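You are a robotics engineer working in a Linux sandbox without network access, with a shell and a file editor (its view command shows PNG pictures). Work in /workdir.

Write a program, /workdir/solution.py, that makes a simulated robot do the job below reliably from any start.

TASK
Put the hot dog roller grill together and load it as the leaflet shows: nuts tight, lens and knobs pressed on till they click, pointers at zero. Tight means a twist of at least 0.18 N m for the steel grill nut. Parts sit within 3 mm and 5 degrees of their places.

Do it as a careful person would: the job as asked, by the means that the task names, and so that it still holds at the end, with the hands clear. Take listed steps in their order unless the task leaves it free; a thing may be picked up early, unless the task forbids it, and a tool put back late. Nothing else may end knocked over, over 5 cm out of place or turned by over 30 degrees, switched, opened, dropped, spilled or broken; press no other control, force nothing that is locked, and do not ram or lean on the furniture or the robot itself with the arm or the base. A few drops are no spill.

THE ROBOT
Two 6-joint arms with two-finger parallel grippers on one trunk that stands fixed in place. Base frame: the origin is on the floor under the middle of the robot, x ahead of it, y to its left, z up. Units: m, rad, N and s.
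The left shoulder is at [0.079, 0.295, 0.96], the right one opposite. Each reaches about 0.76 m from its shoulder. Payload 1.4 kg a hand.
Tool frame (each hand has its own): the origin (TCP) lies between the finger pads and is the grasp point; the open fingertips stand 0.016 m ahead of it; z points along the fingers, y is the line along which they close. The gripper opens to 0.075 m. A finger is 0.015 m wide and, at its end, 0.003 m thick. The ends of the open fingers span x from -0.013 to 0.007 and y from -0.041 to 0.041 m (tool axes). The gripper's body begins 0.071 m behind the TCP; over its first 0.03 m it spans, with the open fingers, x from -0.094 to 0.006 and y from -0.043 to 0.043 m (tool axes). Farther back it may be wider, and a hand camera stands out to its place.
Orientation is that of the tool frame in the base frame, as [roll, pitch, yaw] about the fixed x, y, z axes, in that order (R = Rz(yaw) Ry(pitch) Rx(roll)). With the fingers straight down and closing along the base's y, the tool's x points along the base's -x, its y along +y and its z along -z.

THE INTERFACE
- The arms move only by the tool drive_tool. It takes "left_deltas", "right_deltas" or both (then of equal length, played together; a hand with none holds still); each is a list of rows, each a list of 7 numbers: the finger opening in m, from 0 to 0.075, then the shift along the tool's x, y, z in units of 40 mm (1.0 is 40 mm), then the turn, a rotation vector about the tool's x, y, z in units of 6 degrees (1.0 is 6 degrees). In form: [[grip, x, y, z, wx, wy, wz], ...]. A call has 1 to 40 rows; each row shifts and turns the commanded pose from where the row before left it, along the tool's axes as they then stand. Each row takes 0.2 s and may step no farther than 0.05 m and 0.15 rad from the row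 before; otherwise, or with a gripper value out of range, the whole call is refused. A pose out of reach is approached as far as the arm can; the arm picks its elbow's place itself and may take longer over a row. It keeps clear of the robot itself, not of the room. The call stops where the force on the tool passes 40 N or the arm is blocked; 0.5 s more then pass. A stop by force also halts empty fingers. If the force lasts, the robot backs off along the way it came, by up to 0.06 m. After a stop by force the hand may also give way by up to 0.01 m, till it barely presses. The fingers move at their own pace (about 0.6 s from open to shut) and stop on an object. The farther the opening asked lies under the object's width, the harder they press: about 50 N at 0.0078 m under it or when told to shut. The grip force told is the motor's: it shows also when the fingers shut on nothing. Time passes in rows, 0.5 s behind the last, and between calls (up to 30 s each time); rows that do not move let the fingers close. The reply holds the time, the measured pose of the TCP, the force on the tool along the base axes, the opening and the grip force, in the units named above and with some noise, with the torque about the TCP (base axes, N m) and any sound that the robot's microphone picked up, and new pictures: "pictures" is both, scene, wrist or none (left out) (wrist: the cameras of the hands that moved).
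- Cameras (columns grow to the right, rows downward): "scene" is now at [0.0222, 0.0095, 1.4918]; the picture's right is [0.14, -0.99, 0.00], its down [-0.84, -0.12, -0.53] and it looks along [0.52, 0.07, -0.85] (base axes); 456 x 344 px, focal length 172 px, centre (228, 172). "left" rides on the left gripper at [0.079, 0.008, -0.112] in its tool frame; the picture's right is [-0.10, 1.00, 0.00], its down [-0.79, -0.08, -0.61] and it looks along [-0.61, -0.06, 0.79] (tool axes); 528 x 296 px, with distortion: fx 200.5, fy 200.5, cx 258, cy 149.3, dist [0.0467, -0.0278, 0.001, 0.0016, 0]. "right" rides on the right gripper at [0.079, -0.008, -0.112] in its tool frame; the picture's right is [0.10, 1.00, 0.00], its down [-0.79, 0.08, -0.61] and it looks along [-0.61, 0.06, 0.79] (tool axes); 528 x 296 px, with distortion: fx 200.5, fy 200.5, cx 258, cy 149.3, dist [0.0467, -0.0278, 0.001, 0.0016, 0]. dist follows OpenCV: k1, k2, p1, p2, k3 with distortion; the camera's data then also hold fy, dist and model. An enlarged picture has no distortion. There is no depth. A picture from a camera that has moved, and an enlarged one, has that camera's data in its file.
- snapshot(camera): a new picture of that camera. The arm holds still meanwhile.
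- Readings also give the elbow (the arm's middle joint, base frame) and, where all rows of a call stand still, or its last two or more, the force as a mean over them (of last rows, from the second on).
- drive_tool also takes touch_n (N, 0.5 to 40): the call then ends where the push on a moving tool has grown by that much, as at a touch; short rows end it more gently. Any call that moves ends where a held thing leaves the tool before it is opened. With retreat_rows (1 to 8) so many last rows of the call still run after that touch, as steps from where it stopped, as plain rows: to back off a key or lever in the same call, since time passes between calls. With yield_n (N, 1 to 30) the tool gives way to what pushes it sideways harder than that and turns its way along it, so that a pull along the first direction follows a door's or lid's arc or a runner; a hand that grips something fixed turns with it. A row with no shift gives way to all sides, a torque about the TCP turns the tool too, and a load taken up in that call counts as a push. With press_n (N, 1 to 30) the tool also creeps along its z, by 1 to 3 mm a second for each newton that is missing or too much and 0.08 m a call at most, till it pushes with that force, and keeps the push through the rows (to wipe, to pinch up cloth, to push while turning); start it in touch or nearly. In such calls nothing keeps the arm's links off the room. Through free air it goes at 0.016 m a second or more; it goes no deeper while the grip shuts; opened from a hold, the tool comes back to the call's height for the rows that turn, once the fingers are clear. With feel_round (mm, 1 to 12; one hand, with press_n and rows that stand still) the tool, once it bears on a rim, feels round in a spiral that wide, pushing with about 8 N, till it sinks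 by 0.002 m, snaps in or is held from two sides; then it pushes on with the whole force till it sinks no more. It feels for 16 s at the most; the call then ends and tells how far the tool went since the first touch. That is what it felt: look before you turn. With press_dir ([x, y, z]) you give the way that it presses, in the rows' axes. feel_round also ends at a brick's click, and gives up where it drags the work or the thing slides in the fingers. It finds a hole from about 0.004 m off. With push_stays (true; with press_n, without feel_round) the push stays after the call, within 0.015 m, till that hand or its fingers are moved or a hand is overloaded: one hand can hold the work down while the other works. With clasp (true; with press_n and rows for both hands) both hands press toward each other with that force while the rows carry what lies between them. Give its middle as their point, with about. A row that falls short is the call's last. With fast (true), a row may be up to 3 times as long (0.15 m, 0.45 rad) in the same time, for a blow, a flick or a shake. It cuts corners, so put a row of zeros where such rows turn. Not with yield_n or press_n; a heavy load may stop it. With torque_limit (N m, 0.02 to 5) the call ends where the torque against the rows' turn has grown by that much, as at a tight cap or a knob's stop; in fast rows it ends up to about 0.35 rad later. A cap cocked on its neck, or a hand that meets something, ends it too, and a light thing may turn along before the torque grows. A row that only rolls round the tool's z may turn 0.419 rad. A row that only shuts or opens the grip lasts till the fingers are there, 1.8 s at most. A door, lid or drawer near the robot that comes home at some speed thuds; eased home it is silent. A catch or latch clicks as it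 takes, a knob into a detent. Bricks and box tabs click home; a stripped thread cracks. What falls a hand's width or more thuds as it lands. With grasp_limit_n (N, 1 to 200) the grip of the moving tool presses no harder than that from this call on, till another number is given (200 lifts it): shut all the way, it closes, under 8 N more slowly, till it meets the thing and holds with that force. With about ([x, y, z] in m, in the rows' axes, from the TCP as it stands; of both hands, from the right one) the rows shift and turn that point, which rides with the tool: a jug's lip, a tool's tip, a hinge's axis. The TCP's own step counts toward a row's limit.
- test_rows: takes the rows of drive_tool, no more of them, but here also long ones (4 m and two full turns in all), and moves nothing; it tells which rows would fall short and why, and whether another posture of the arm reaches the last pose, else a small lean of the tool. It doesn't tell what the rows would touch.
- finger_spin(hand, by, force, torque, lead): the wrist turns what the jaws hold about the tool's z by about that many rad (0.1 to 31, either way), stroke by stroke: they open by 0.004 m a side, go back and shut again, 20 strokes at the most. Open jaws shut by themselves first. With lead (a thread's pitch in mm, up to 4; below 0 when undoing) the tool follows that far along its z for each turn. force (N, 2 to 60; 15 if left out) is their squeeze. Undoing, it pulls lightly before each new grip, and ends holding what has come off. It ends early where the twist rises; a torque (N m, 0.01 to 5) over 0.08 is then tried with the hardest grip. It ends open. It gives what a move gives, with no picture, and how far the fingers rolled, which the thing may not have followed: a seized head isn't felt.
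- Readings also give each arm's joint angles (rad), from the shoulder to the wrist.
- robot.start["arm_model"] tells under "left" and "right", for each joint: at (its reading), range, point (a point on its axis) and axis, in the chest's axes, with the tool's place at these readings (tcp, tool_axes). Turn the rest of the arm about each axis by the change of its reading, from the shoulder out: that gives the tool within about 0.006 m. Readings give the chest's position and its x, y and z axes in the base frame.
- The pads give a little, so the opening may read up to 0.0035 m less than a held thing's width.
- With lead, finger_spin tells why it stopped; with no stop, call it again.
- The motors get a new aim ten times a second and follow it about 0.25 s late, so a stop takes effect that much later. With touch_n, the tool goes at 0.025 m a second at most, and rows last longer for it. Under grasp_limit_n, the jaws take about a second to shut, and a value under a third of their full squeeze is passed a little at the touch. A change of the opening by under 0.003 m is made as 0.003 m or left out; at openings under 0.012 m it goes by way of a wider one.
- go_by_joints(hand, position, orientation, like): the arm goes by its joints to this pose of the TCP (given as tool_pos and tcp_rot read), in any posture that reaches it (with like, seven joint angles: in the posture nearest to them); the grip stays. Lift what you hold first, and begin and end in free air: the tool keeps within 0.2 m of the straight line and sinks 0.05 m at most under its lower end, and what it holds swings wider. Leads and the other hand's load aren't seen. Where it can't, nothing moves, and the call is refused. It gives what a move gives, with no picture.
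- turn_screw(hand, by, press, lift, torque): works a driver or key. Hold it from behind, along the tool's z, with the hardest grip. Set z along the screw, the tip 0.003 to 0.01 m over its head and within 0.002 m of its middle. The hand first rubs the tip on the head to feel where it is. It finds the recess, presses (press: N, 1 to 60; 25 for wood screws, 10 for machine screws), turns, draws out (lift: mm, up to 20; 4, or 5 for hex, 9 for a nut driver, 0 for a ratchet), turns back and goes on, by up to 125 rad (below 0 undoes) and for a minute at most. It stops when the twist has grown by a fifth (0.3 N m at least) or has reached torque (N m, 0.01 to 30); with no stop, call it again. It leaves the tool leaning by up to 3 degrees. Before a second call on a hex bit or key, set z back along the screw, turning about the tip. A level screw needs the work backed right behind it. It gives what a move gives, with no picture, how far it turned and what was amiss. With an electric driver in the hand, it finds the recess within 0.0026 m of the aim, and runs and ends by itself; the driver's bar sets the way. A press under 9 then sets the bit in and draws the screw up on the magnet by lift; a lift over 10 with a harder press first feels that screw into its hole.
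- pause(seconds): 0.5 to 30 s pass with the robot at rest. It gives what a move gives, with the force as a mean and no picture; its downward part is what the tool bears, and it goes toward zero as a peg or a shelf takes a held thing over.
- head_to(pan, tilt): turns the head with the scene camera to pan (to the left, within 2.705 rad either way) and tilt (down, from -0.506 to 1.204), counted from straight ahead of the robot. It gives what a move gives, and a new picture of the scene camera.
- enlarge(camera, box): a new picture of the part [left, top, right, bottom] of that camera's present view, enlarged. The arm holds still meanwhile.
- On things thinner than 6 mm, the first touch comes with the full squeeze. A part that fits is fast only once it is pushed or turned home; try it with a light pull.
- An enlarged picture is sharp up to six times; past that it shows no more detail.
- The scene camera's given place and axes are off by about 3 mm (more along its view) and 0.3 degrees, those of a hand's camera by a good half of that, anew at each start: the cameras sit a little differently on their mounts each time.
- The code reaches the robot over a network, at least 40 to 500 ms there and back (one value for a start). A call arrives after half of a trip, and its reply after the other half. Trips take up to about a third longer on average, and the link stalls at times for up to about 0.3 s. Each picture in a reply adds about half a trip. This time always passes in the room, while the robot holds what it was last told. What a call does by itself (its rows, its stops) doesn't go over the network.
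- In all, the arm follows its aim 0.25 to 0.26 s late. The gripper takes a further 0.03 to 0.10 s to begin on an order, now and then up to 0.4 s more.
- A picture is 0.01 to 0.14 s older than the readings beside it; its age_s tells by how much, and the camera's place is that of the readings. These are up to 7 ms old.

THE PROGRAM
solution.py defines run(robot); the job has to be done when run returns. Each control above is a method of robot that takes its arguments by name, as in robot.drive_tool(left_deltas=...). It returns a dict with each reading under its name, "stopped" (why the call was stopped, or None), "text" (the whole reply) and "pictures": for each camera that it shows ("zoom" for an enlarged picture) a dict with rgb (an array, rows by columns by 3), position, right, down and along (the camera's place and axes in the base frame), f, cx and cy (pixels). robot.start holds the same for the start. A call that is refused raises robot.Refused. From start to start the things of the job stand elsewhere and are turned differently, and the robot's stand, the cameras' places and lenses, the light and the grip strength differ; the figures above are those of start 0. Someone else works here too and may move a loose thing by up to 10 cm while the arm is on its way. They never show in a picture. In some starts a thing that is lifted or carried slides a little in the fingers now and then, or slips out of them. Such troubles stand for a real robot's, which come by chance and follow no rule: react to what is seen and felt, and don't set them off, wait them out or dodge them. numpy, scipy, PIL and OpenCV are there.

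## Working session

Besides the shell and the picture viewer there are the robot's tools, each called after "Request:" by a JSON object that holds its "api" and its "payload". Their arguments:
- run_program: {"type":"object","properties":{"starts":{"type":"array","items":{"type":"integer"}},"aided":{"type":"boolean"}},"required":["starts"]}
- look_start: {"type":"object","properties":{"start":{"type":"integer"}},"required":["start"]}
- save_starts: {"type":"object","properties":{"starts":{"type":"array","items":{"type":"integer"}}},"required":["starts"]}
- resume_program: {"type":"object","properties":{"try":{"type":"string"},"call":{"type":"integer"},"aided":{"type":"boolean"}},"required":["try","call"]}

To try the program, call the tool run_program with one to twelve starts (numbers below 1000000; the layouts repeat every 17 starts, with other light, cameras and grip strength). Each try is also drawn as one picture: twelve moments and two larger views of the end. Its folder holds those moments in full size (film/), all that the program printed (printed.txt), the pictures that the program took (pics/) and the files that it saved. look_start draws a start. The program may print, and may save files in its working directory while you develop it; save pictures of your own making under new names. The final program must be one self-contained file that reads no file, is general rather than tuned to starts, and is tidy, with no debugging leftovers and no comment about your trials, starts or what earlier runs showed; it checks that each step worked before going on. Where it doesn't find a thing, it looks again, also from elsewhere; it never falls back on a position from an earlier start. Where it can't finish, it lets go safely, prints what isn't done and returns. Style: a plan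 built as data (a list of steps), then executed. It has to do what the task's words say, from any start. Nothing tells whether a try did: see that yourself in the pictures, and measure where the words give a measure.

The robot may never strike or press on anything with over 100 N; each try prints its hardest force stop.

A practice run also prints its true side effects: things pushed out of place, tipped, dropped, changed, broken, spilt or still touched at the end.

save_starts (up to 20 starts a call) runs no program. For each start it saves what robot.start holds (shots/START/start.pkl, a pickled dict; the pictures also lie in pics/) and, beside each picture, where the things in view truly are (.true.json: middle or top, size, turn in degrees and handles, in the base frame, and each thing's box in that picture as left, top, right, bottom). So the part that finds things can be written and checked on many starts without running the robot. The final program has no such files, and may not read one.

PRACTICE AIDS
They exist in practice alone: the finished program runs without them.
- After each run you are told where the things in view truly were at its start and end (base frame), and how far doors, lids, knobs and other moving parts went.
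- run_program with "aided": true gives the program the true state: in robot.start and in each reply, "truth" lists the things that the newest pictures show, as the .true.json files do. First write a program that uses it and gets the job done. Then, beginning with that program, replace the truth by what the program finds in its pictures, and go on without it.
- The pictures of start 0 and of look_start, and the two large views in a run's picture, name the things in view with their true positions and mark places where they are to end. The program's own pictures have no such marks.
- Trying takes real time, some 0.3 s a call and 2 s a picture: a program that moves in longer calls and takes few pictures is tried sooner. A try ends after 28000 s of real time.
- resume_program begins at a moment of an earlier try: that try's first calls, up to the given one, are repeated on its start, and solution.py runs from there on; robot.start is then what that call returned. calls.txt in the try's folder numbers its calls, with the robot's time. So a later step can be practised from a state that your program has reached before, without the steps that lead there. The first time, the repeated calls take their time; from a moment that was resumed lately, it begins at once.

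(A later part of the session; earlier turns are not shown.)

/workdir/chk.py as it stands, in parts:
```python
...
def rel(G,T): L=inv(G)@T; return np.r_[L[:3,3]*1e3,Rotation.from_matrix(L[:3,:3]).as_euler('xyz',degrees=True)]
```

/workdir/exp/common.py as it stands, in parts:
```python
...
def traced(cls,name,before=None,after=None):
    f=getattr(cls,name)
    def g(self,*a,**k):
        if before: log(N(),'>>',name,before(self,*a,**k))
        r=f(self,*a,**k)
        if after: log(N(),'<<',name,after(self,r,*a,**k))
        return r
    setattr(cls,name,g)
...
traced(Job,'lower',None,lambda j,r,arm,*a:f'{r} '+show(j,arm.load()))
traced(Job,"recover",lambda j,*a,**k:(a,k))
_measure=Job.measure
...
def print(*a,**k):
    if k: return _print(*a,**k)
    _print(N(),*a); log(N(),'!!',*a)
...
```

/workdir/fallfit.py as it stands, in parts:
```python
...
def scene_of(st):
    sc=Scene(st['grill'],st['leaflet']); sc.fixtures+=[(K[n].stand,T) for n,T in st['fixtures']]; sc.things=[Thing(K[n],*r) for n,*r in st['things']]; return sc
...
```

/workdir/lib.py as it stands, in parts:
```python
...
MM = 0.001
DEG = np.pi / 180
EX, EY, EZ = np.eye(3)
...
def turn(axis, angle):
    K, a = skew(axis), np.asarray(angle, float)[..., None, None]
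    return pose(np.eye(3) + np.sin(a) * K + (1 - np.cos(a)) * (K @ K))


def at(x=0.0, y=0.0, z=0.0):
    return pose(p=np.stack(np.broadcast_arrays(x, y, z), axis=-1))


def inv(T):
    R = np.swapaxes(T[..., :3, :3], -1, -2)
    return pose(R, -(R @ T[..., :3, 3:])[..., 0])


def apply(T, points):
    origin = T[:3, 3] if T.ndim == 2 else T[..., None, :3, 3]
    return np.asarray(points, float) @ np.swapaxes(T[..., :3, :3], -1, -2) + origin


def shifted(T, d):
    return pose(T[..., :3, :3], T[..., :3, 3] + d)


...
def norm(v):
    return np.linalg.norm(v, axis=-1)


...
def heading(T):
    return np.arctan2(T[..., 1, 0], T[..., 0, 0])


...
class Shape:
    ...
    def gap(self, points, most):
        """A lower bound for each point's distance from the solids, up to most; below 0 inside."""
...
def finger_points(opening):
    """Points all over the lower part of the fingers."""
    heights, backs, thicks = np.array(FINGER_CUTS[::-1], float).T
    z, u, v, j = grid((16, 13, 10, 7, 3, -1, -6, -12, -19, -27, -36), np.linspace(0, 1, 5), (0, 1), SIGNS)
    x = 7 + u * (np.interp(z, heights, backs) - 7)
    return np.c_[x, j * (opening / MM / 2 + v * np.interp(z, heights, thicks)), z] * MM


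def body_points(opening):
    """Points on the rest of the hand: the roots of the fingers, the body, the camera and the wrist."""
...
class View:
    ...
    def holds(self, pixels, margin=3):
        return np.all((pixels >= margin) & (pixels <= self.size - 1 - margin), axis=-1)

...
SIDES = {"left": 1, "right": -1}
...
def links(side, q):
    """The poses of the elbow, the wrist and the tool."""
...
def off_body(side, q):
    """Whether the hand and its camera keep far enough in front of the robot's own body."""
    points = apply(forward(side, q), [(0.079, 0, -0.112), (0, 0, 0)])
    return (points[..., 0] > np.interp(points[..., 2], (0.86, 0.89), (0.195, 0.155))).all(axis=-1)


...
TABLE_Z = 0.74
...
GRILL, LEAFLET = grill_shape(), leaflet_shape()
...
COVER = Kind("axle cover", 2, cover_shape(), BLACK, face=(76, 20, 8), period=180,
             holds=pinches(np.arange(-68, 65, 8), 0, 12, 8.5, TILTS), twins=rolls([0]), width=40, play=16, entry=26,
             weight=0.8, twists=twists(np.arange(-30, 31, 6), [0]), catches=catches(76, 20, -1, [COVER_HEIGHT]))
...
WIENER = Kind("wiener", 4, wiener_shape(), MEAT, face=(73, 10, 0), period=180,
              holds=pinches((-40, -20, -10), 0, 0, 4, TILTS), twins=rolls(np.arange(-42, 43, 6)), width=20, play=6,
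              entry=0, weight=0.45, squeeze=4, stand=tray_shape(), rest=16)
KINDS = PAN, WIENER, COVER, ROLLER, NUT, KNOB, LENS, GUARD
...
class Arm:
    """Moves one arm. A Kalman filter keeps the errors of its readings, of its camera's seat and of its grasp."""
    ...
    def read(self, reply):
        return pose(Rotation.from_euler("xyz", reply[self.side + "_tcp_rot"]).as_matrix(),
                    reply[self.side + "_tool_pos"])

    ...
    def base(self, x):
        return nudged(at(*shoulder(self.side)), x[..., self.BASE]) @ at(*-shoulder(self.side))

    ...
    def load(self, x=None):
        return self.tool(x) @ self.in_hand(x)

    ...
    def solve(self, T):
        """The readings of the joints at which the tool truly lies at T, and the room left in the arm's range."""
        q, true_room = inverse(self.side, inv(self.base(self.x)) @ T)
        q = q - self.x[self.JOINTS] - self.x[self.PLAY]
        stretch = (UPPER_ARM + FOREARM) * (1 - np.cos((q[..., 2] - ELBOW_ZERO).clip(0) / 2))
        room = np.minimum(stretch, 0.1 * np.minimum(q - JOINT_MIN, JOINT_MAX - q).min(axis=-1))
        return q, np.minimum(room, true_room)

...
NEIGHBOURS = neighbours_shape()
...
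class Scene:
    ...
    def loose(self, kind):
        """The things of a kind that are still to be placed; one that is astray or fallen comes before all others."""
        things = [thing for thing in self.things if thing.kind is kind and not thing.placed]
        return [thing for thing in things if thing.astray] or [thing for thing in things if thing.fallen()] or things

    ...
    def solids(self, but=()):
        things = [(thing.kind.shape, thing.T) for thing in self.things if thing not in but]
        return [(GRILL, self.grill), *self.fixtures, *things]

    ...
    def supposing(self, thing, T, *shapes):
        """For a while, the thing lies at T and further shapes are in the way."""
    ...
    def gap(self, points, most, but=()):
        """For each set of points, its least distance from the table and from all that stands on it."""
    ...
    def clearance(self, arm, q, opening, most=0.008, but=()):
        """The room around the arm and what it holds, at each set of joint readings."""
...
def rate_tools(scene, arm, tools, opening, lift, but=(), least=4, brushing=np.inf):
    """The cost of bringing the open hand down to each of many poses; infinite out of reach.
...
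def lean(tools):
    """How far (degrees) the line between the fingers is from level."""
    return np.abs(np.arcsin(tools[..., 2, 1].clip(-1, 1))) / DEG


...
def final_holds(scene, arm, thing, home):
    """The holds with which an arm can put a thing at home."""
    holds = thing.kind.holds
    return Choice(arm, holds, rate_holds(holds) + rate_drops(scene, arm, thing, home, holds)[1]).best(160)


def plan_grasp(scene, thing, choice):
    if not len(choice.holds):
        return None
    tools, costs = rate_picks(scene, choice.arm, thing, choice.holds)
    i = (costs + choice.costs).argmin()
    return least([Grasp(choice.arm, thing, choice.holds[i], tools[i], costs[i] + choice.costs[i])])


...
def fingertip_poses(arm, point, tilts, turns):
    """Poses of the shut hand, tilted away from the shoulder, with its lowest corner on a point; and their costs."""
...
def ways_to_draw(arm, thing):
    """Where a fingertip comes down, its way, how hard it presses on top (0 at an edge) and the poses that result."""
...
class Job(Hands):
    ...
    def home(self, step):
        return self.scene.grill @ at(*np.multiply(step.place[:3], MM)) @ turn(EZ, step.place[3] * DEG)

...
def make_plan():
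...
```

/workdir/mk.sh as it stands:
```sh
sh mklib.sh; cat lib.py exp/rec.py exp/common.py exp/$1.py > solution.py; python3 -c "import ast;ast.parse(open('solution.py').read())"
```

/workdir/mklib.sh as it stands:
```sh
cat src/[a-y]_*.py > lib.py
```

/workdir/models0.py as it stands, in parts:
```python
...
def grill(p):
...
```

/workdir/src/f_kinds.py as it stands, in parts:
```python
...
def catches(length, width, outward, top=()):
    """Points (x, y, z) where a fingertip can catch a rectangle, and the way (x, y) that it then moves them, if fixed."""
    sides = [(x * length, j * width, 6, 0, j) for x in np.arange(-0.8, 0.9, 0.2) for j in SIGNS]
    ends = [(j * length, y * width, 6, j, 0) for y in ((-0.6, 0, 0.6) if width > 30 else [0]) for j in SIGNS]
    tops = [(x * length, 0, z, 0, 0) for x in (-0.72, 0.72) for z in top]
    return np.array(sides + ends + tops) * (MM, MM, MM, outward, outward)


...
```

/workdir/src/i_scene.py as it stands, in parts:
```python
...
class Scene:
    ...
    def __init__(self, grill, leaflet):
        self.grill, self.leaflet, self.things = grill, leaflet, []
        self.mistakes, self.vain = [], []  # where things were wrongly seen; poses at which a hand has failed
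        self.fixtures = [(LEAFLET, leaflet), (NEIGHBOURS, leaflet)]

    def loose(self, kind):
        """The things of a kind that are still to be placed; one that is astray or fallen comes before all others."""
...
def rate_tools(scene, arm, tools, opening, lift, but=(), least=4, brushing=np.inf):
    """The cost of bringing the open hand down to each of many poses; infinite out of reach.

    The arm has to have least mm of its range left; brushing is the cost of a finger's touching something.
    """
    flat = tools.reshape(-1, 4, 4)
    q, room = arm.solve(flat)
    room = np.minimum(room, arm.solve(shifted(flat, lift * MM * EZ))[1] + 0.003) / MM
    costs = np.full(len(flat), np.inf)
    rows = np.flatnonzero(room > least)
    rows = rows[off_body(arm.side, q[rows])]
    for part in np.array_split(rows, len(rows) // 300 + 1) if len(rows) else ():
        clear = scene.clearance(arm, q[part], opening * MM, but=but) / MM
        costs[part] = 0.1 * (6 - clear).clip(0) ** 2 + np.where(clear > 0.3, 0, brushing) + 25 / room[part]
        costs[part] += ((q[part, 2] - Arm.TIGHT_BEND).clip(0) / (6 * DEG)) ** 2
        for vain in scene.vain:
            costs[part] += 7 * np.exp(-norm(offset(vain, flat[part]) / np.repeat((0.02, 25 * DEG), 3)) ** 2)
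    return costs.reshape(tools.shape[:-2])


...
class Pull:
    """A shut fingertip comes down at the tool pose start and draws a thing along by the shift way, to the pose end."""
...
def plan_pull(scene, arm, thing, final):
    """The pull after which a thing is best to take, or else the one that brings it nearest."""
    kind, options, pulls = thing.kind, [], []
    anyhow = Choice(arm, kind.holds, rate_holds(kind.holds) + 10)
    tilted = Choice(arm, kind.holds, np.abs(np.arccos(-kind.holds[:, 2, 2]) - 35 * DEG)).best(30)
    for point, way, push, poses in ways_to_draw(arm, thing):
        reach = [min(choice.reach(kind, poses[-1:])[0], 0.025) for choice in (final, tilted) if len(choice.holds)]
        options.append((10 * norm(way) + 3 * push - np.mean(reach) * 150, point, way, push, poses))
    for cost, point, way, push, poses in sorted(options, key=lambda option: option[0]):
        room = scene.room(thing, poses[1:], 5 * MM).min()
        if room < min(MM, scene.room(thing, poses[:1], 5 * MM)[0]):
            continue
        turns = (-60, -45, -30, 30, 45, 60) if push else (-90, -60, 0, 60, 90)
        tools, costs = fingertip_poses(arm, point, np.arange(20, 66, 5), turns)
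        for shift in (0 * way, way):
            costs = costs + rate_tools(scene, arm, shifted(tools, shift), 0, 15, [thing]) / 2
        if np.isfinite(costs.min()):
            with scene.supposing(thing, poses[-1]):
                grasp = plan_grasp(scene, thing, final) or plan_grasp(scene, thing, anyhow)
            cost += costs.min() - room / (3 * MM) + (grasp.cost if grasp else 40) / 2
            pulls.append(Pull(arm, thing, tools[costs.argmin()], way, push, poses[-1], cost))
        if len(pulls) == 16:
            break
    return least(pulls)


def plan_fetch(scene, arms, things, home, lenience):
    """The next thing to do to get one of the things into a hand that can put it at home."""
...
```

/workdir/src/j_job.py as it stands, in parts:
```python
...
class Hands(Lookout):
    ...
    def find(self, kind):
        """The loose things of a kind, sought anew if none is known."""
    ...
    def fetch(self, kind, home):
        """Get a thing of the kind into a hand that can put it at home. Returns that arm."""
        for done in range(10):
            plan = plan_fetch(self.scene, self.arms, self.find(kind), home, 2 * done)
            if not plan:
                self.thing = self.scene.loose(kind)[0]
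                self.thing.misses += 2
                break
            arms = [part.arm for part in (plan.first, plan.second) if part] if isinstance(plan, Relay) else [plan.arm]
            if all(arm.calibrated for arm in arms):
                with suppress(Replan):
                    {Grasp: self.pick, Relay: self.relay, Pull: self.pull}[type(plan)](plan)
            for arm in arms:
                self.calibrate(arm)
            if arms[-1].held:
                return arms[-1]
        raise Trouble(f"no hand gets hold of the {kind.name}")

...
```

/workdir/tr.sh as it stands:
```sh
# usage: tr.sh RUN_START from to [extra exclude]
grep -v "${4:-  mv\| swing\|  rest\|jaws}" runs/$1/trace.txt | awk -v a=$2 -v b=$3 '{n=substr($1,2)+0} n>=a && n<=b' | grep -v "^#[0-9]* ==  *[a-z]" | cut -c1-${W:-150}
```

View /workdir/runs/032_start57/pics/000_scene.png

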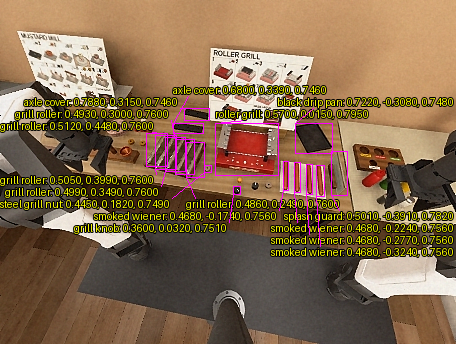

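View /workdir/runs/031_start57/film.png

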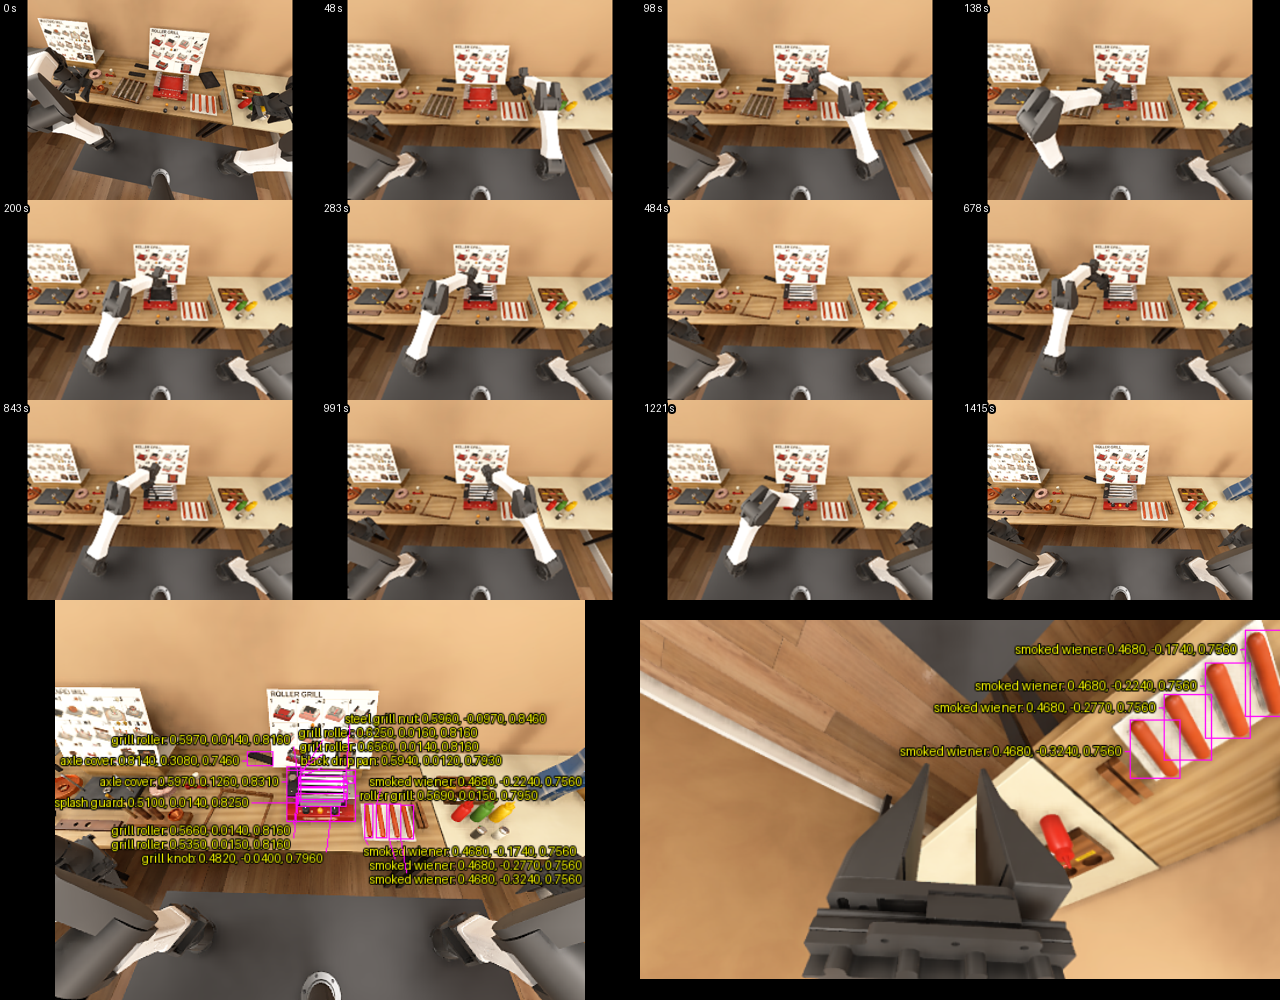

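```bash
cd /workdir; cat > st.py <<'E'
from fallfit import *
def setup(run,n):
    d=f'/workdir/runs/{run}'; st=pickle.load(open(glob.glob(d+f'/state_{n}_*.pkl')[0],'rb')); out=[]
    for side,dd in zip(SIDES,st['arms']):
        a=Arm(types.SimpleNamespace(start=pickle.load(open(d+'/first.pkl','rb'))),side); dd.pop('held'); a.__dict__.update(dd); out.append(a)
    return scene_of(st),out
def home_of(sc,step): return shifted(sc.grill@at(*np.multiply(step.place[:3],MM))@turn(EZ,step.place[3]*DEG),step.drop*MM*EZ)
STEP={s.name:s for s in make_plan()}
E
cat > t1.py <<'E'
from st import *
sc,arms=setup('031_start57',282); arm=arms[0]; th=sc.loose(COVER)[0]
print(arm.x[:6]/DEG,arm.x[12:18]*U, th.T[:3,3], heading(th.T)/DEG)
for point,way,push,poses in ways_to_draw(arm,th):
    if push and abs(norm(way)-0.05)<1e-6:
        tools,costs=fingertip_poses(arm,point,np.arange(20,86,5),(-60,-45,-30,0,30,45,60))
        q,room=arm.solve(tools); i=room.argmax(); c=rate_tools(sc,arm,tools,0,15,[th]); tl=np.arccos(-tools[:,2,2])/DEG
        print(point,way*1e3,'best room',room[i]*1e3,tl[i],'by tilt',[round(room[np.abs(tl-t)<1].max()*1e3,1) for t in range(40,86,5)], [round(c[np.abs(tl-t)<1].min(),1) for t in range(40,86,5)], sc.room(th,poses[1:],5*MM).min())
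sc,arms=setup('031_start57',819); home=home_of(sc,STEP['wiener 1'])
for t in sc.things: print(t.kind.name,rel(sc.grill,t.T),t.placed,t.astray)
ths=sc.loose(WIENER)
for a in arms:
    f=final_holds(sc,a,ths[0],home); print(a.side,len(f.holds),f.costs[:3],[ (g.cost if g else None) for g in [plan_grasp(sc,t,f) for t in ths]])
E
python3 t1.py
```

```text
[-0.14  0.71 -0.45 -2.14 -0.52 -0.37] [-14.64  -0.66   2.36  -0.07  -0.3    0.08] [0.78 0.31 0.74] 82.88861609018811
[0.78 0.26 0.75] [-47.5   15.61   0.  ] best room 34.169339632260986 85.00000000000001 by tilt [np.float64(-47.4), np.float64(-30.5), np.float64(-15.1), np.float64(-1.4), np.float64(10.3), np.float64(19.7), np.float64(26.5), np.float64(30.4), np.float64(32.8), np.float64(34.2)] [np.float64(inf), np.float64(inf), np.float64(inf), np.float64(inf), np.float64(inf), np.float64(inf), np.float64(inf), np.float64(inf), np.float64(inf), np.float64(inf)] 0.005
[0.78 0.26 0.75] [-49.92   2.78   0.  ] best room 34.169339632260986 85.00000000000001 by tilt [np.float64(-47.4), np.float64(-30.5), np.float64(-15.1), np.float64(-1.4), np.float64(10.3), np.float64(19.7), np.float64(26.5), np.float64(30.4), np.float64(32.8), np.float64(34.2)] [np.float64(inf), np.float64(inf), np.float64(inf), np.float64(inf), np.float64(inf), np.float64(inf), np.float64(inf), np.float64(inf), np.float64(inf), np.float64(inf)] 0.005
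[0.78 0.26 0.75] [-48.94 -10.23   0.  ] best room 34.169339632260986 85.00000000000001 by tilt [np.float64(-47.4), np.float64(-30.5), np.float64(-15.1), np.float64(-1.4), np.float64(10.3), np.float64(19.7), np.float64(26.5), np.float64(30.4), np.float64(32.8), np.float64(34.2)] [np.float64(inf), np.float64(inf), np.float64(inf), np.float64(inf), np.float64(inf), np.float64(inf), np.float64(inf), np.float64(inf), np.float64(inf), np.float64(inf)] 0.005
[0.79 0.37 0.75] [-49.29   8.37   0.  ] best room 19.077761399954596 85.00000000000001 by tilt [np.float64(-63.1), np.float64(-46.3), np.float64(-30.8), np.float64(-17.1), np.float64(-5.4), np.float64(4.1), np.float64(11.0), np.float64(15.1), np.float64(17.5), np.float64(19.1)] [np.float64(inf), np.float64(inf), np.float64(inf), np.float64(inf), np.float64(inf), np.float64(inf), np.float64(inf), np.float64(inf), np.float64(inf), np.float64(inf)] 0.005
[0.79 0.37 0.75] [-49.78  -4.67   0.  ] best room 19.077761399954596 85.00000000000001 by tilt [np.float64(-63.1), np.float64(-46.3), np.float64(-30.8), np.float64(-17.1), np.float64(-5.4), np.float64(4.1), np.float64(11.0), np.float64(15.1), np.float64(17.5), np.float64(19.1)] [np.float64(inf), np.float64(inf), np.float64(inf), np.float64(inf), np.float64(inf), np.float64(inf), np.float64(inf), np.float64(inf), np.float64(inf), np.float64(inf)] 0.005
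[0.79 0.37 0.75] [-46.88 -17.4    0.  ] best room 19.077761399954596 85.00000000000001 by tilt [np.float64(-63.1), np.float64(-46.3), np.float64(-30.8), np.float64(-17.1), np.float64(-5.4), np.float64(4.1), np.float64(11.0), np.float64(15.1), np.float64(17.5), np.float64(19.1)] [np.float64(inf), np.float64(inf), np.float64(inf), np.float64(inf), np.float64(inf), np.float64(inf), np.float64(inf), np.float64(inf), np.float64(inf), np.float64(inf)] 0.005
drip pan [ 26.5   0.   45.    0.    0.  -90. ] True False
wiener [-101.62 -239.12   15.88   -0.      0.01    0.02] False False
wiener [-101.84 -188.81   15.89   -0.      0.01   -0.02] False False
wiener [-101.54 -339.32   15.87    0.     -0.01   -0.03] False False
wiener [-101.63 -292.14   15.88   -0.     -0.01   -0.01] False False
roller [ 56.5   0.   76.   36.    0.  -90. ] True False
roller [ 86.5   0.   76.   36.    0.  -90. ] True False
roller [-33.5   0.   76.   12.    0.  -90. ] True False
roller [ -3.5   0.   76.   12.    0.  -90. ] True False
roller [ 26.5   0.   76.   30.    0.  -90. ] True False
nut [  26.5 -112.    97.     0.     0.     0. ] True False
nut [ 26.5 112.   97.    0.    0.    0. ] True False
knob [-87.5  55.   45.    0.    0.    0. ] True False
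knob [-87.5 -55.   45.    0.    0.    0. ] True False
lens [-87.5   0.   45.    0.    0.  -20. ] True False
splash guard [-59.5   0.   47.    0.    0.   90. ] True False
axle cover [ 26.5 112.   85.    0.    0.    0. ] True False
axle cover [243.38 293.15   0.4   -0.02   0.03  67.93] False False
left 0 [] [None, None, None, None]
right 0 [] [None, None, None, None]
```

```bash
cd /workdir; cat > t1.py <<'E'
from st import *
def parts(sc,arm,q,opening,but=()):
    elbow,wrist,tool=(arm.base(arm.x)@T for T in links(arm.side,q+arm.x[arm.JOINTS]+arm.x[arm.PLAY]))
    out=[]
    for nm,pts,bulk in [('fing',apply(tool,finger_points(opening)),0),('body',apply(tool,body_points(opening)),0.008),('arm',np.linspace(elbow[:3,3],wrist[:3,3],6),0.045)]:
        g=[(pts[:,2].min()-TABLE_Z+MM-bulk,'table')]
        for shape,T in sc.solids(but):
            n='grill' if shape is GRILL else 'leaf' if shape is LEAFLET else 'nb' if shape is NEIGHBOURS else next((k.name+('' if k.shape is shape else ' stand') for k in KINDS if shape in(k.shape,k.stand)))
            g.append((shape.gap(apply(inv(T),pts),0.1).min()-bulk,n))
        v,n=min(g); out.append(f'{nm} {v*1e3:.1f} {n}')
    return out
sc,arms=setup('031_start57',282); arm=arms[0]; th=sc.loose(COVER)[0]
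for point,way,push,poses in ways_to_draw(arm,th):
    if push: break
for tl in (55,60,65,70):
  for roll in (-90,-75,-60,60,75,90):
    tools,costs=fingertip_poses(arm,point,[tl],[roll]); q,room=arm.solve(tools)
    print(tl,roll,(room*1e3).round(),parts(sc,arm,q[1],0,[th]))
sc,arms=setup('031_start57',819); home=home_of(sc,STEP['wiener 1']); th=sc.loose(WIENER)[0]
for arm in arms:
  tools=(home@WIENER.twins[:,None]@WIENER.holds).reshape(-1,4,4); q,room=arm.solve(tools); ok=np.flatnonzero(room>0.004); print(arm.side,len(ok),off_body(arm.side,q[ok]).sum(),arm.x[:6]/DEG,arm.x[12:18]*U)
  with sc.supposing(th,home):
    c=sc.clearance(arm,q[ok],0.025); print(np.sort(c)[-5:]*1e3); i=ok[c.argmax()]; print(parts(sc,arm,q[i],0.025),room[i],np.arccos(-tools[i,2,2])/DEG)
E
python3 t1.py
```

```text
55 -90 [-41.   5.  13.] ['fing 13.4 table', 'body -6.8 leaf', 'arm 55.0 axle cover']
55 -75 [-44.  -1.   7.] ['fing 13.6 table', 'body -4.0 leaf', 'arm 55.0 axle cover']
55 -60 [-46.  -6.  -1.] ['fing 14.0 table', 'body 2.3 leaf', 'arm 55.0 axle cover']
55 60 [ -2.  -6. -45.] ['fing -4.3 leaf', 'body -37.5 leaf', 'arm 43.1 axle cover']
55 75 [  6.  -0. -44.] ['fing -2.5 leaf', 'body -41.2 leaf', 'arm 37.6 axle cover']
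55 90 [ 13.   6. -40.] ['fing -1.6 leaf', 'body -30.5 leaf', 'arm 35.7 axle cover']
60 -90 [-32.  15.  22.] ['fing 13.4 table', 'body -4.3 leaf', 'arm 55.0 axle cover']
60 -75 [-34.  10.  17.] ['fing 13.4 table', 'body -4.2 leaf', 'arm 55.0 axle cover']
60 -60 [-34.   6.  10.] ['fing 13.4 table', 'body 0.2 leaf', 'arm 55.0 axle cover']
60 60 [ 10.   6. -34.] ['fing -3.7 leaf', 'body -36.3 leaf', 'arm 43.3 axle cover']
60 75 [ 17.  11. -33.] ['fing -2.5 leaf', 'body -36.5 leaf', 'arm 38.6 axle cover']
60 90 [ 22.  15. -31.] ['fing -1.4 leaf', 'body -28.3 leaf', 'arm 36.8 axle cover']
65 -90 [-25.  22.  27.] ['fing 13.4 table', 'body -2.6 leaf', 'arm 55.0 axle cover']
65 -75 [-26.  19.  25.] ['fing 13.4 table', 'body 0.1 leaf', 'arm 55.0 axle cover']
65 -60 [-25.  16.  20.] ['fing 13.4 table', 'body -0.3 table', 'arm 55.0 axle cover']
65 60 [ 19.  16. -24.] ['fing -1.6 leaf', 'body -31.0 leaf', 'arm 44.3 axle cover']
65 75 [ 25.  19. -25.] ['fing -2.3 leaf', 'body -31.0 leaf', 'arm 39.5 axle cover']
65 90 [ 27.  22. -24.] ['fing -1.1 leaf', 'body -25.5 leaf', 'arm 37.7 axle cover']
70 -90 [-21.  26.  31.] ['fing 13.4 table', 'body -6.0 table', 'arm 37.1 roller stand']
70 -75 [-20.  25.  30.] ['fing 13.4 table', 'body -4.6 table', 'arm 49.3 roller stand']
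70 -60 [-18.  23.  26.] ['fing 13.4 table', 'body -11.6 table', 'arm 55.0 axle cover']
70 60 [ 26.  24. -18.] ['fing 0.0 leaf', 'body -26.4 leaf', 'arm 45.2 axle cover']
70 75 [ 30.  25. -20.] ['fing -2.2 leaf', 'body -26.7 leaf', 'arm 40.4 axle cover']
70 90 [ 31.  26. -20.] ['fing -0.9 leaf', 'body -26.9 leaf', 'arm 37.1 roller stand']
left 116 116 [-0.2   0.64 -0.36 -2.11 -0.66 -0.41] [-14.52  -1.49   1.81  -0.03  -0.36   0.12]
[-0.7 -0.7 -0.7 -0.7 -0.7]
['fing -0.7 roller', 'body 13.6 nut', 'arm 55.0 axle cover'] 0.011807277044631914 37.70655419373305
right 97 97 [-0.1  -0.12  0.38 -1.73 -0.57 -2.36] [-9.58 -0.79  0.84 -0.5  -0.33 -0.06]
[-0.7 -0.7 -0.7 -0.7 -0.7]
['fing -0.7 roller', 'body 9.8 nut', 'arm 55.0 axle cover'] 0.017917144621900263 49.761243907035045
```

```bash
cd /workdir; cat > t1.py <<'E'
from st import *
sc,arms=setup('031_start57',819); home=home_of(sc,STEP['wiener 1']); th=sc.loose(WIENER)[0]
for arm in arms:
  tools=(home@WIENER.twins[:,None]@WIENER.holds); L=lean(tools); tools=tools.reshape(-1,4,4); q,room=arm.solve(tools)
  with sc.supposing(th,home): c=sc.clearance(arm,q,0.025)
  room=room.reshape(30,-1); c=c.reshape(30,-1)
  for i in range(30):
    if room[i].max()>-0.02: j=room[i].argmax(); print(arm.side,i,f'lean {L[i,0]:.0f} room {room[i,j]*1e3:.1f} clear {c[i,j]*1e3:.1f} hold',WIENER.holds[j,:3,3]*1e3,round(np.arccos(-WIENER.holds[j,2,2])/DEG))
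E
python3 t1.py; grep -A3 "STEP wiener 1" runs/019_start23/trace.txt runs/021_start*/trace.txt runs/020*/trace.txt | grep pick | cut -c1-170; sed -n '/^def pinch(/,/^def /p;/^def finger_points/,/^def /p;/^def body_points/,/^def /p' lib.py
```

```text
left 0 lean 42 room 23.2 clear -12.3 hold [-2.29  0.   13.36] 30
left 1 lean 36 room 21.3 clear -11.3 hold [-2.29  0.   13.36] 30
left 2 lean 30 room 19.7 clear -11.4 hold [-2.29  0.   13.36] 30
left 3 lean 24 room 8.5 clear -9.9 hold [-2.29  0.   13.36] 30
left 4 lean 18 room -11.3 clear -12.0 hold [-2.29  0.   13.36] 30
left 24 lean 12 room -19.7 clear -6.2 hold [-52.26   0.    12.26] 45
left 25 lean 18 room 3.4 clear 0.3 hold [-52.26   0.    12.26] 45
left 26 lean 24 room 25.7 clear -0.7 hold [-52.26   0.    12.26] 45
left 27 lean 30 room 47.1 clear -1.5 hold [-52.26   0.    12.26] 45
left 28 lean 36 room 67.2 clear -2.0 hold [-52.26   0.    12.26] 45
left 29 lean 42 room 78.4 clear -1.9 hold [-30.7    0.    12.76] 40
right 0 lean 42 room 79.5 clear -6.1 hold [-52.26   0.    12.26] 45
right 1 lean 36 room 63.3 clear -2.0 hold [-52.26   0.    12.26] 45
right 2 lean 30 room 43.9 clear -1.5 hold [-52.26   0.    12.26] 45
right 3 lean 24 room 23.2 clear -0.7 hold [-52.26   0.    12.26] 45
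right 4 lean 18 room 1.8 clear 0.3 hold [-52.26   0.    12.26] 45
right 25 lean 18 room -14.7 clear -11.6 hold [-2.29  0.   13.36] 30
right 26 lean 24 room 4.5 clear -9.9 hold [-2.29  0.   13.36] 30
right 27 lean 30 room 11.5 clear -9.1 hold [-2.29  0.   13.36] 30
right 28 lean 36 room 13.3 clear -8.1 hold [-2.29  0.   13.36] 30
right 29 lean 42 room 15.5 clear -9.6 hold [-2.29  0.   13.36] 30
runs/021_start34/trace.txt-#656 >> pick wiener right cost 8.0 hold [-22 0 12] tilt 45 lean 0 [-101.9 -188.7 15.9] yaw -0.0
runs/021_start38/trace.txt-#626 >> pick wiener right cost 7.7 hold [-22 0 12] tilt 45 lean 0 [-117.8 -181.3 15.9] yaw 1.1
runs/020_start20/trace.txt-#643 >> pick wiener right cost 4.7 hold [-18 0 13] tilt 30 lean 0 [-89.9 -332.5 16.1] yaw 2.0
runs/020_start22/trace.txt-#801 >> pick wiener right cost 1.9 hold [-10 0 12] tilt 0 lean 0 [-40.9 -226.8 16.3] yaw 174.5
runs/020_start25/trace.txt-#613 >> pick wiener right cost 5.1 hold [-19 0 13] tilt 35 lean 0 [-55.5 -202.2 16.0] yaw -0.1
runs/020_start29/trace.txt-#634 >> pick wiener left cost 4.2 hold [-16 0 13] tilt 25 lean 0 [-110.8 -187.6 15.8] yaw 175.1
def finger_points(opening):
    """Points all over the lower part of the fingers."""
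    heights, backs, thicks = np.array(FINGER_CUTS[::-1], float).T
    z, u, v, j = grid((16, 13, 10, 7, 3, -1, -6, -12, -19, -27, -36), np.linspace(0, 1, 5), (0, 1), SIGNS)
    x = 7 + u * (np.interp(z, heights, backs) - 7)
    return np.c_[x, j * (opening / MM / 2 + v * np.interp(z, heights, thicks)), z] * MM


def body_points(opening):
def body_points(opening):
    """Points on the rest of the hand: the roots of the fingers, the body, the camera and the wrist."""
    root = opening / MM / 2 + 22
    parts = [grid(np.linspace(-70, 7, 6), np.linspace(-root, root, 5), [-48]),
             grid(np.linspace(-94, 7, 7), np.linspace(-1, 1, 7) * max(45, root), (-66, -100)),
             grid((20, 40, 60), (-15, 15), [-105]), grid((70, 94), (-22, 0, 22), (-99, -128)),
             grid((-78, -44, -10), (-34, 0, 34), (-130, -165, -200))]
    return np.concatenate([np.c_[tuple(p)] for p in parts]) * MM


# ---------------------------------------------------------------- fitting shapes to pictures

def camera_pose(picture):
def pinch(point, yaw, tilt, depth):
    """Poses of the tool with its fingers level on both sides of a point and their lowest corner depth below it.

    The fingers point down and, by tilt, toward yaw; the camera is on the other side. In mm and degrees.
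    """
    tilt = np.asarray(tilt) * DEG
    reach = TIP_Z - (depth - 7 * np.abs(np.sin(tilt))) / np.cos(tilt)
    return (at(*[np.asarray(c) * MM for c in point]) @ turn(EZ, np.asarray(yaw) * DEG) @ FINGERS_DOWN
            @ turn(EY, -tilt) @ at(z=-reach * MM))


def arm_shape(side, q, opening=0.075):
```

```bash
cd /workdir; cat pm.sh; cat mock2.py | head -120; ls *.py *.sh
```

```text
# parallel mock
export OMP_NUM_THREADS=1 OPENBLAS_NUM_THREADS=1; sh mklib.sh; echo "$@" | tr ' ' '\n' | timeout 560 xargs -P2 -n1 python3 mock.py 2>&1 | sort -n
"""dry run of solution.py with its tracing wrappers"""
import re,sys
src=open('/workdir/mock.py').read()
src=src.replace("open('/workdir/lib.py')","open('/workdir/solution.py')").split("Job.overview=lambda")[0]
src=src.replace("s.job=None; s.worst","s.job=None; s.worst")
exec(src)
START,SEED=int(sys.argv[1]),0; RNG=np.random.default_rng(0)
def head_to(s,**k): return dict(s.start)
Robot.head_to=head_to
Job.survey=survey; Job.find_again=find_again; Arm.give=lambda s,q,w=None:np.zeros(6); Job.wring=lambda *a:True; _fm=Job.feel_middle; Job.feel_middle=lambda *a:_fm(*a) or True
S._locate=lambda shape,T,*a,**k:Fit(T,np.eye(6)*1e-8,0.8,100)
robot=Robot(START); _b=S.begin
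def begin(r): robot.job=_b(r); return robot.job
S.begin=begin
_mp=S.make_plan; S.make_plan=lambda:[s for s in _mp() if any(w in s.name for w in sys.argv[2].split(','))]
S.run(robot); os.system('grep -c . trace.txt; grep "!!" trace.txt | head; ls | wc -l')
armerr.py
armfit.py
armfit2.py
armfit3.py
armfit4.py
ba0.py
chk.py
dbg.py
dev.py
fallfit.py
feas.py
fitgrill.py
fitparts.py
lf.py
lf2.py
lf3.py
lf4.py
lib.py
lib_old.py
mk.sh
mklib.sh
mock.py
mock2.py
mock_more.py
models0.py
models1.py
mont.py
obs.py
panfit.py
panfit2.py
pano.py
pano2.py
pf.py
pm.sh
rel.py
rep.py
rstudy.py
sf.py
solution.py
st.py
survey_dev.py
t1.py
t2.py
topview.py
tr.sh
track.py
```

```bash
cd /workdir; cat mock.py mock_more.py; W=170 sh tr.sh 031_start56 0 2000 | grep -B3 -A6 "no hand" | cut -c1-170 | head -40
```

```text
"""kinematic stand-in: python3 mock.py START[:seed] ...  (runs the plan with perfect tracking and perfect sight)"""
import sys,os,pickle,json,glob,time,numpy as np,types
os.makedirs('/tmp/mock%d'%os.getpid(),exist_ok=True); os.chdir('/tmp/mock%d'%os.getpid())
S=types.ModuleType('sol'); sys.modules['sol']=S; exec(compile(open('/workdir/lib.py').read(),'lib.py','exec'),S.__dict__)
globals().update({k:v for k,v in S.__dict__.items() if not k.startswith('__')})
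class Robot:
    class Refused(Exception): pass
    def __init__(s,n):
        s.start=pickle.load(open(f'/workdir/shots/{n}/start.pkl','rb')); s.state={k:v for k,v in s.start.items() if k!='pictures'}; s.state.update(stopped=None,text='',pictures={}); s.job=None; s.worst=(1,'')
        s.T={h:pose(Rotation.from_euler('xyz',s.start[h+'_tcp_rot']).as_matrix(),s.start[h+'_tool_pos']) for h in SIDES}
    def drive_tool(s,**k):
        for h in SIDES:
            for r in k.get(h+'_deltas',[]):
                d=np.array(r[1:])*np.repeat((0.04,6*DEG),3); assert norm(d[:3])<=0.05 and norm(d[3:])<=0.15,d
                s.T[h]=s.T[h]@nudged(np.eye(4),d); s.state['t']+=0.2; t=s.job.thing
                s.state.update({h+'_tool_pos':s.T[h][:3,3].copy(),h+'_tcp_rot':Rotation.from_matrix(s.T[h][:3,:3]).as_euler('xyz'),h+'_gripper_width':r[0] or (t.kind.width*MM if t else 0),h+'_contact_force':np.zeros(3),h+'_moment':np.array([0,0,0.3]),h+'_gripper_force':50,'heard':'snap'*(r[0]==0 and not any(a.held for a in s.job.arms))})
        s.state['t']+=0.7; return dict(s.state)
    def pause(s,seconds): s.state['t']+=seconds; return dict(s.state)
    def enlarge(s,**k): s.state['t']+=0.3; return dict(stopped=None,text='',pictures={'zoom':dict(s.start['pictures'][k['camera']],dist=None)})
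def scene_of(n,seed):
    tr=json.load(open(f'/workdir/shots/{n}/pics/000_scene.true.json'))['things']
    g=[t for t in tr if t['name']=='roller grill'][0]; G=at(*g['centre'][:2],0.74)@turn(EZ,(g['yaw']+90)*DEG)
    sc=Scene(G,G@(at(.136,-.006)@turn(EZ,-5.8*DEG) if n==15 else at(.114,-.002))); K={'pan':PAN,'roller':ROLLER,'cover':COVER,'guard':GUARD,'wiener':WIENER,'nut':NUT,'knob':KNOB}
    for t in tr:
        k=K.get(t['name'].split()[-1])
        if k:
            T=at(*t['centre'][:2],0.74+k.rest*MM)@turn(EZ,(t['yaw']+90*(k in(COVER,KNOB)))*DEG); sc.things.append(Thing(k,T,spread(1,1)))
            if k.stand: sc.fixtures.append((k.stand,T))
    for k,x,y in ((LENS,-.17,0),(KNOB,-.19,-.06),(NUT,-.16,-.12)): sc.things.append(Thing(k,G@at(x,y)@turn(EZ,n*1.3),spread(1,1)))
    if seed:
        for t in sc.things:
            if t.kind in (PAN,COVER):
                for _ in range(200):
                    T=nudged(t.T,np.r_[RNG.uniform(-.04,.04,2),0,0,0,RNG.uniform(-1.57,1.57)])
                    if sc.room(t,T[None],0.01)[0]>0.008: t.T=T; break
    return sc
def survey(self):
    for arm in self.arms: arm.swing([PARKED],0.035)
    self.scene=scene_of(START,SEED)
def observe(self,shape,place,views,*a,**k): return Fit(place(self.x),np.eye(6)*1e-8,0.8,100)
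def find_again(self,t):
    for _ in range(20):
        T=nudged(t.T,np.r_[RNG.normal(size=2)*0.005,0,0,0,RNG.normal()*6*DEG])
        if self.scene.room(t,T[None],0.005)[0]>0: t.T=T; break
    return t
S.pointing=lambda *a:np.eye(4)
Job.overview=lambda s:None; Job.wring=lambda *a:True; Job.survey=survey; Arm.observe=observe; Job.find_again=find_again; Arm.give=lambda s,q,w=None:np.zeros(6); S.locate=lambda shape,T,*a,**k:Fit(T,np.eye(6)*1e-8,0.8,100)
LINE=[]
def tr(name,f):
    g=getattr(Job,name)
    def h(self,p,*a): LINE.append(f(self,p)); return g(self,p,*a)
    setattr(Job,name,h)
def show(job,T): L=inv(job.scene.grill)@T; return f'({L[0,3]*1e3:.0f},{L[1,3]*1e3:.0f},{heading(L)/DEG%180:.0f})'
tr('pick',lambda j,g:f'{g.arm.side[0]}{g.cost:.0f}'); tr('pull',lambda j,p:f'PULL{"top" if p.push else ""}{show(j,p.thing.T)*VERB}{show(j,p.end)*VERB}'); tr('relay',lambda j,r:f'RELAY{"air"*r.in_air}{show(j,r.tool@inv(r.first.hold))*VERB}')
VERB=int(os.environ.get('VERB',0)); ONLY=os.environ.get('ONLY','').split(',')
if __name__=='__main__':
    for a in sys.argv[1:]:
        START,SEED=(list(map(int,a.split(':')))+[0])[:2]; RNG=np.random.default_rng(START*100+SEED); robot=Robot(START); robot.job=job=Job(robot); job.survey(); LINE.clear(); t0=time.process_time(); last=None
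        S.print=lambda *a:LINE.append('!!'+a[0]); job.recover=lambda **k:None
        for step in make_plan():
            home=job.scene.grill@at(*np.multiply(step.place[:3],MM))@turn(EZ,step.place[3]*DEG)
            if step.kind is not last: LINE.append('|'+step.kind.name.split()[-1][:3]); last=step.kind
            try:
                if not any(w in step.name for w in ONLY): raise KeyError
                job.carry_out(step,1)
            except (Trouble,KeyError) as e:
                if isinstance(e,Trouble): LINE.append(f'**FAIL {e} {show(job,job.scene.loose(step.kind)[0].T)}**')
                t=job.scene.loose(step.kind)[0]; t.T,t.placed=home,True
                for arm in job.arms: arm.held=None
        print(a,' '.join(LINE),f't {robot.state["t"]:.0f} cpu {time.process_time()-t0:.0f}',flush=True)
S.refind=lambda job,thing:None
S.which=lambda r:START
S.hsnap=lambda *a:None
_d=Robot.drive_tool
def drive_tool(s,**k):
    r=_d(s,**k); r['left_gripper_force']=r['right_gripper_force']=50; return r
Robot.drive_tool=drive_tool; Robot.shut=0.04
#412 OVER share 0.72 n 570 off [0.1 0.0 0.1 0.0 -0.2 0.0]
#412 << check roller share 0.56 n 97 off [8.2 0.3 -0.9 1.2 0.0 2.7] sd [0.21 0.67 1.93 1.39 4.99 0.22] [4.7 0.2 75.1] yaw 92.7
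#412 == STEP roller 5 t 577 cpu 78
#412 !! roller 5: no hand gets hold of the roller
#412 >> recover ((), {'keep': Kind(name='roller', count=5, shape=<<run_path>.Shape object at 0x7f5500dffa80>, colour=((0.55, 2.0), (0.9, 1.5), (1.15, 2.3)), face=(88, 11,
        [ 0.  ,  1.  ,  0.  ,  0.  ],
        [ 0.5 ,  0.  , -0.87,  0.01],
        [ 0.  ,  0.  ,  0.  ,  1.  ]],

       [[-0.94,  0.  , -0.34, -0.03],
--
#416 OVER share 0.73 n 590 off [0.1 0.0 0.1 0.0 -0.2 0.0]
#416 >> find_again roller [277.2 196.3 20.0] yaw -0.0
#417 << sight roller [276.2 209.8 20.0] yaw 176.7
#417 !! roller 5: no hand gets hold of the roller
#417 >> recover ((), {'keep': None})
#421 OVER share 0.72 n 598 off [0.1 0.0 0.1 0.0 -0.2 0.0]
#421 >> find_again roller [276.2 209.8 20.0] yaw 176.7
#422 << sight roller none
#431 << sight roller [-76.3 250.4 19.9] yaw 2.5
#431 >> pick roller right cost 2.7 hold [-24 0 9] tilt 0 lean 0 [-76.3 250.4 19.9] yaw 2.5
```

```bash
cd /workdir; cp -r src src_ctx13; cat > t1.py <<'E'
import sys; sys.path.insert(0,'/tmp'); from ed import sub
sub('i_scene.py','''        self.fixtures = [(LEAFLET, leaflet), (NEIGHBOURS, leaflet)]
''','''        self.fixtures = [(LEAFLET, leaflet), (NEIGHBOURS, leaflet)]
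        self.daring = 0  # by how many mm a plan may cut into the margins around the hand
''')
sub('i_scene.py','''np.where(clear > 0.3, 0, brushing) + 25 / room[part]''','''25 / room[part]
        costs[part] += np.where(clear > 0.3 - scene.daring, 0, brushing)''')
sub('f_kinds.py','''for x in (-0.72, 0.72) for z in top]''','''for x in np.linspace(-0.72, 0.72, 5) for z in top]''')
sub('i_scene.py','''    for point, way, push, poses in ways_to_draw(arm, thing):
        reach = [min(choice.reach(kind, poses[-1:])[0], 0.025) for choice in (final, tilted) if len(choice.holds)]
        options.append((10 * norm(way) + 3 * push - np.mean(reach) * 150, point, way, push, poses))
    for cost, point, way, push, poses in sorted(options, key=lambda option: option[0]):
''','''
    def ease(T):
        return np.mean([min(choice.reach(kind, [T])[0], 0.025) for choice in (final, tilted) if len(choice.holds)])

    for point, way, push, poses in ways_to_draw(arm, thing):
        options.append((10 * norm(way) + 3 * push - 150 * ease(poses[-1]), point, way, push, poses))
    for cost, point, way, push, poses in sorted(options, key=lambda option: option[0]):
''')
sub('i_scene.py','''            cost += costs.min() - room / (3 * MM) + (grasp.cost if grasp else 40) / 2
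            pulls.append(Pull(arm, thing, tools[costs.argmin()], way, push, poses[-1], cost))
''','''            cost += costs.min() - room / (3 * MM) + (grasp.cost if grasp else 40) / 2
            if grasp or ease(poses[-1]) > ease(thing.T) + 5 * MM:
                pulls.append(Pull(arm, thing, tools[costs.argmin()], way, push, poses[-1], cost))
''')
sub('j_job.py','''            plan = plan_fetch(self.scene, self.arms, self.find(kind), home, 2 * done)
            if not plan:
''','''            things = self.find(kind)
            for self.scene.daring in (0, 1.5, 3):
                plan = plan_fetch(self.scene, self.arms, things, home, 2 * done)
                if plan:
                    break
            else:
''')
sub('j_job.py','''                self.thing = self.scene.loose(kind)[0]
                self.thing.misses += 2''','''                self.thing = things[0]
                self.thing.misses += 2''')
s=open('mock.py').read()
s=s.replace("    self.scene=scene_of(START,SEED)\n","    self.scene=scene_of(START,SEED)\n    for arm in self.arms: arm.x[12]=float(os.environ.get('DX',0))*MM; arm.x[3]=float(os.environ.get('DQ',0))*DEG\n")
s=s.replace("f'{g.arm.side[0]}{g.cost:.0f}')","f'{g.arm.side[0]}{g.cost:.0f}'+'D'*int(j.scene.daring/1.5))").replace("""f'PULL{"top" if p.push else ""}""","""f'PULL{"D"*int(j.scene.daring/1.5)}{"top" if p.push else ""}""")
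open('mock.py','w').write(s)
s=open('exp/common.py').read()
s=s.replace('traced(Job,"recover",lambda j,*a,**k:(a,k))','traced(Job,"recover",lambda j,keep:keep.name if keep else None)')
open('exp/common.py','w').write(s)
E
python3 t1.py; sh mklib.sh; cat > t1.py <<'E'
from st import *
sc,arms=setup('031_start57',282); home=home_of(sc,STEP['right axle cover']); th=sc.loose(COVER)[0]
for k in range(5):
  t=time.time()
  for sc.daring in (0,1.5,3):
    p=plan_fetch(sc,arms,[th],home,2*k)
    if p: break
  print(sc.daring,type(p).__name__,p.cost,time.time()-t)
  if isinstance(p,Pull): print(rel(sc.grill,th.T),p.way*1e3,p.push,rel(sc.grill,p.end),np.arccos(-p.start[2,2])/DEG); th.T=p.end
  else: break
sc,arms=setup('031_start57',819); home=home_of(sc,STEP['wiener 1']); ths=sc.loose(WIENER)
for sc.daring in (0,1.5,3):
    p=plan_fetch(sc,arms,ths,home,0)
    if p: break
print(sc.daring,type(p).__name__,p.cost)
E
python3 t1.py
```

```text
0 Pull 49.47551532811774 9.068522930145264
[217.73 300.68   0.41  -0.09   0.04  82.82] [27.73  3.84  0.04] 0 [227.58 301.4    0.43  -0.09   0.02  71.1 ] 59.99999999999999
0 Pull 45.06310807407236 8.075189352035522
[227.58 301.4    0.43  -0.09   0.02  71.1 ] [-47.57  15.4    0.  ] 4 [202.77 303.09   0.43  -0.1    0.01  42.99] 59.99999999999999
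0 Pull 4.588308373072232 4.125337839126587
[202.77 303.09   0.43  -0.1    0.01  42.99] [-39.6   42.38  -0.1 ] 0 [191.97 319.41   0.39  -0.09  -0.03  15.09] 50.00000000000001
0 Grasp 9.613156830414173 0.0475459098815918
1.5 Grasp 9.380096254733957
```

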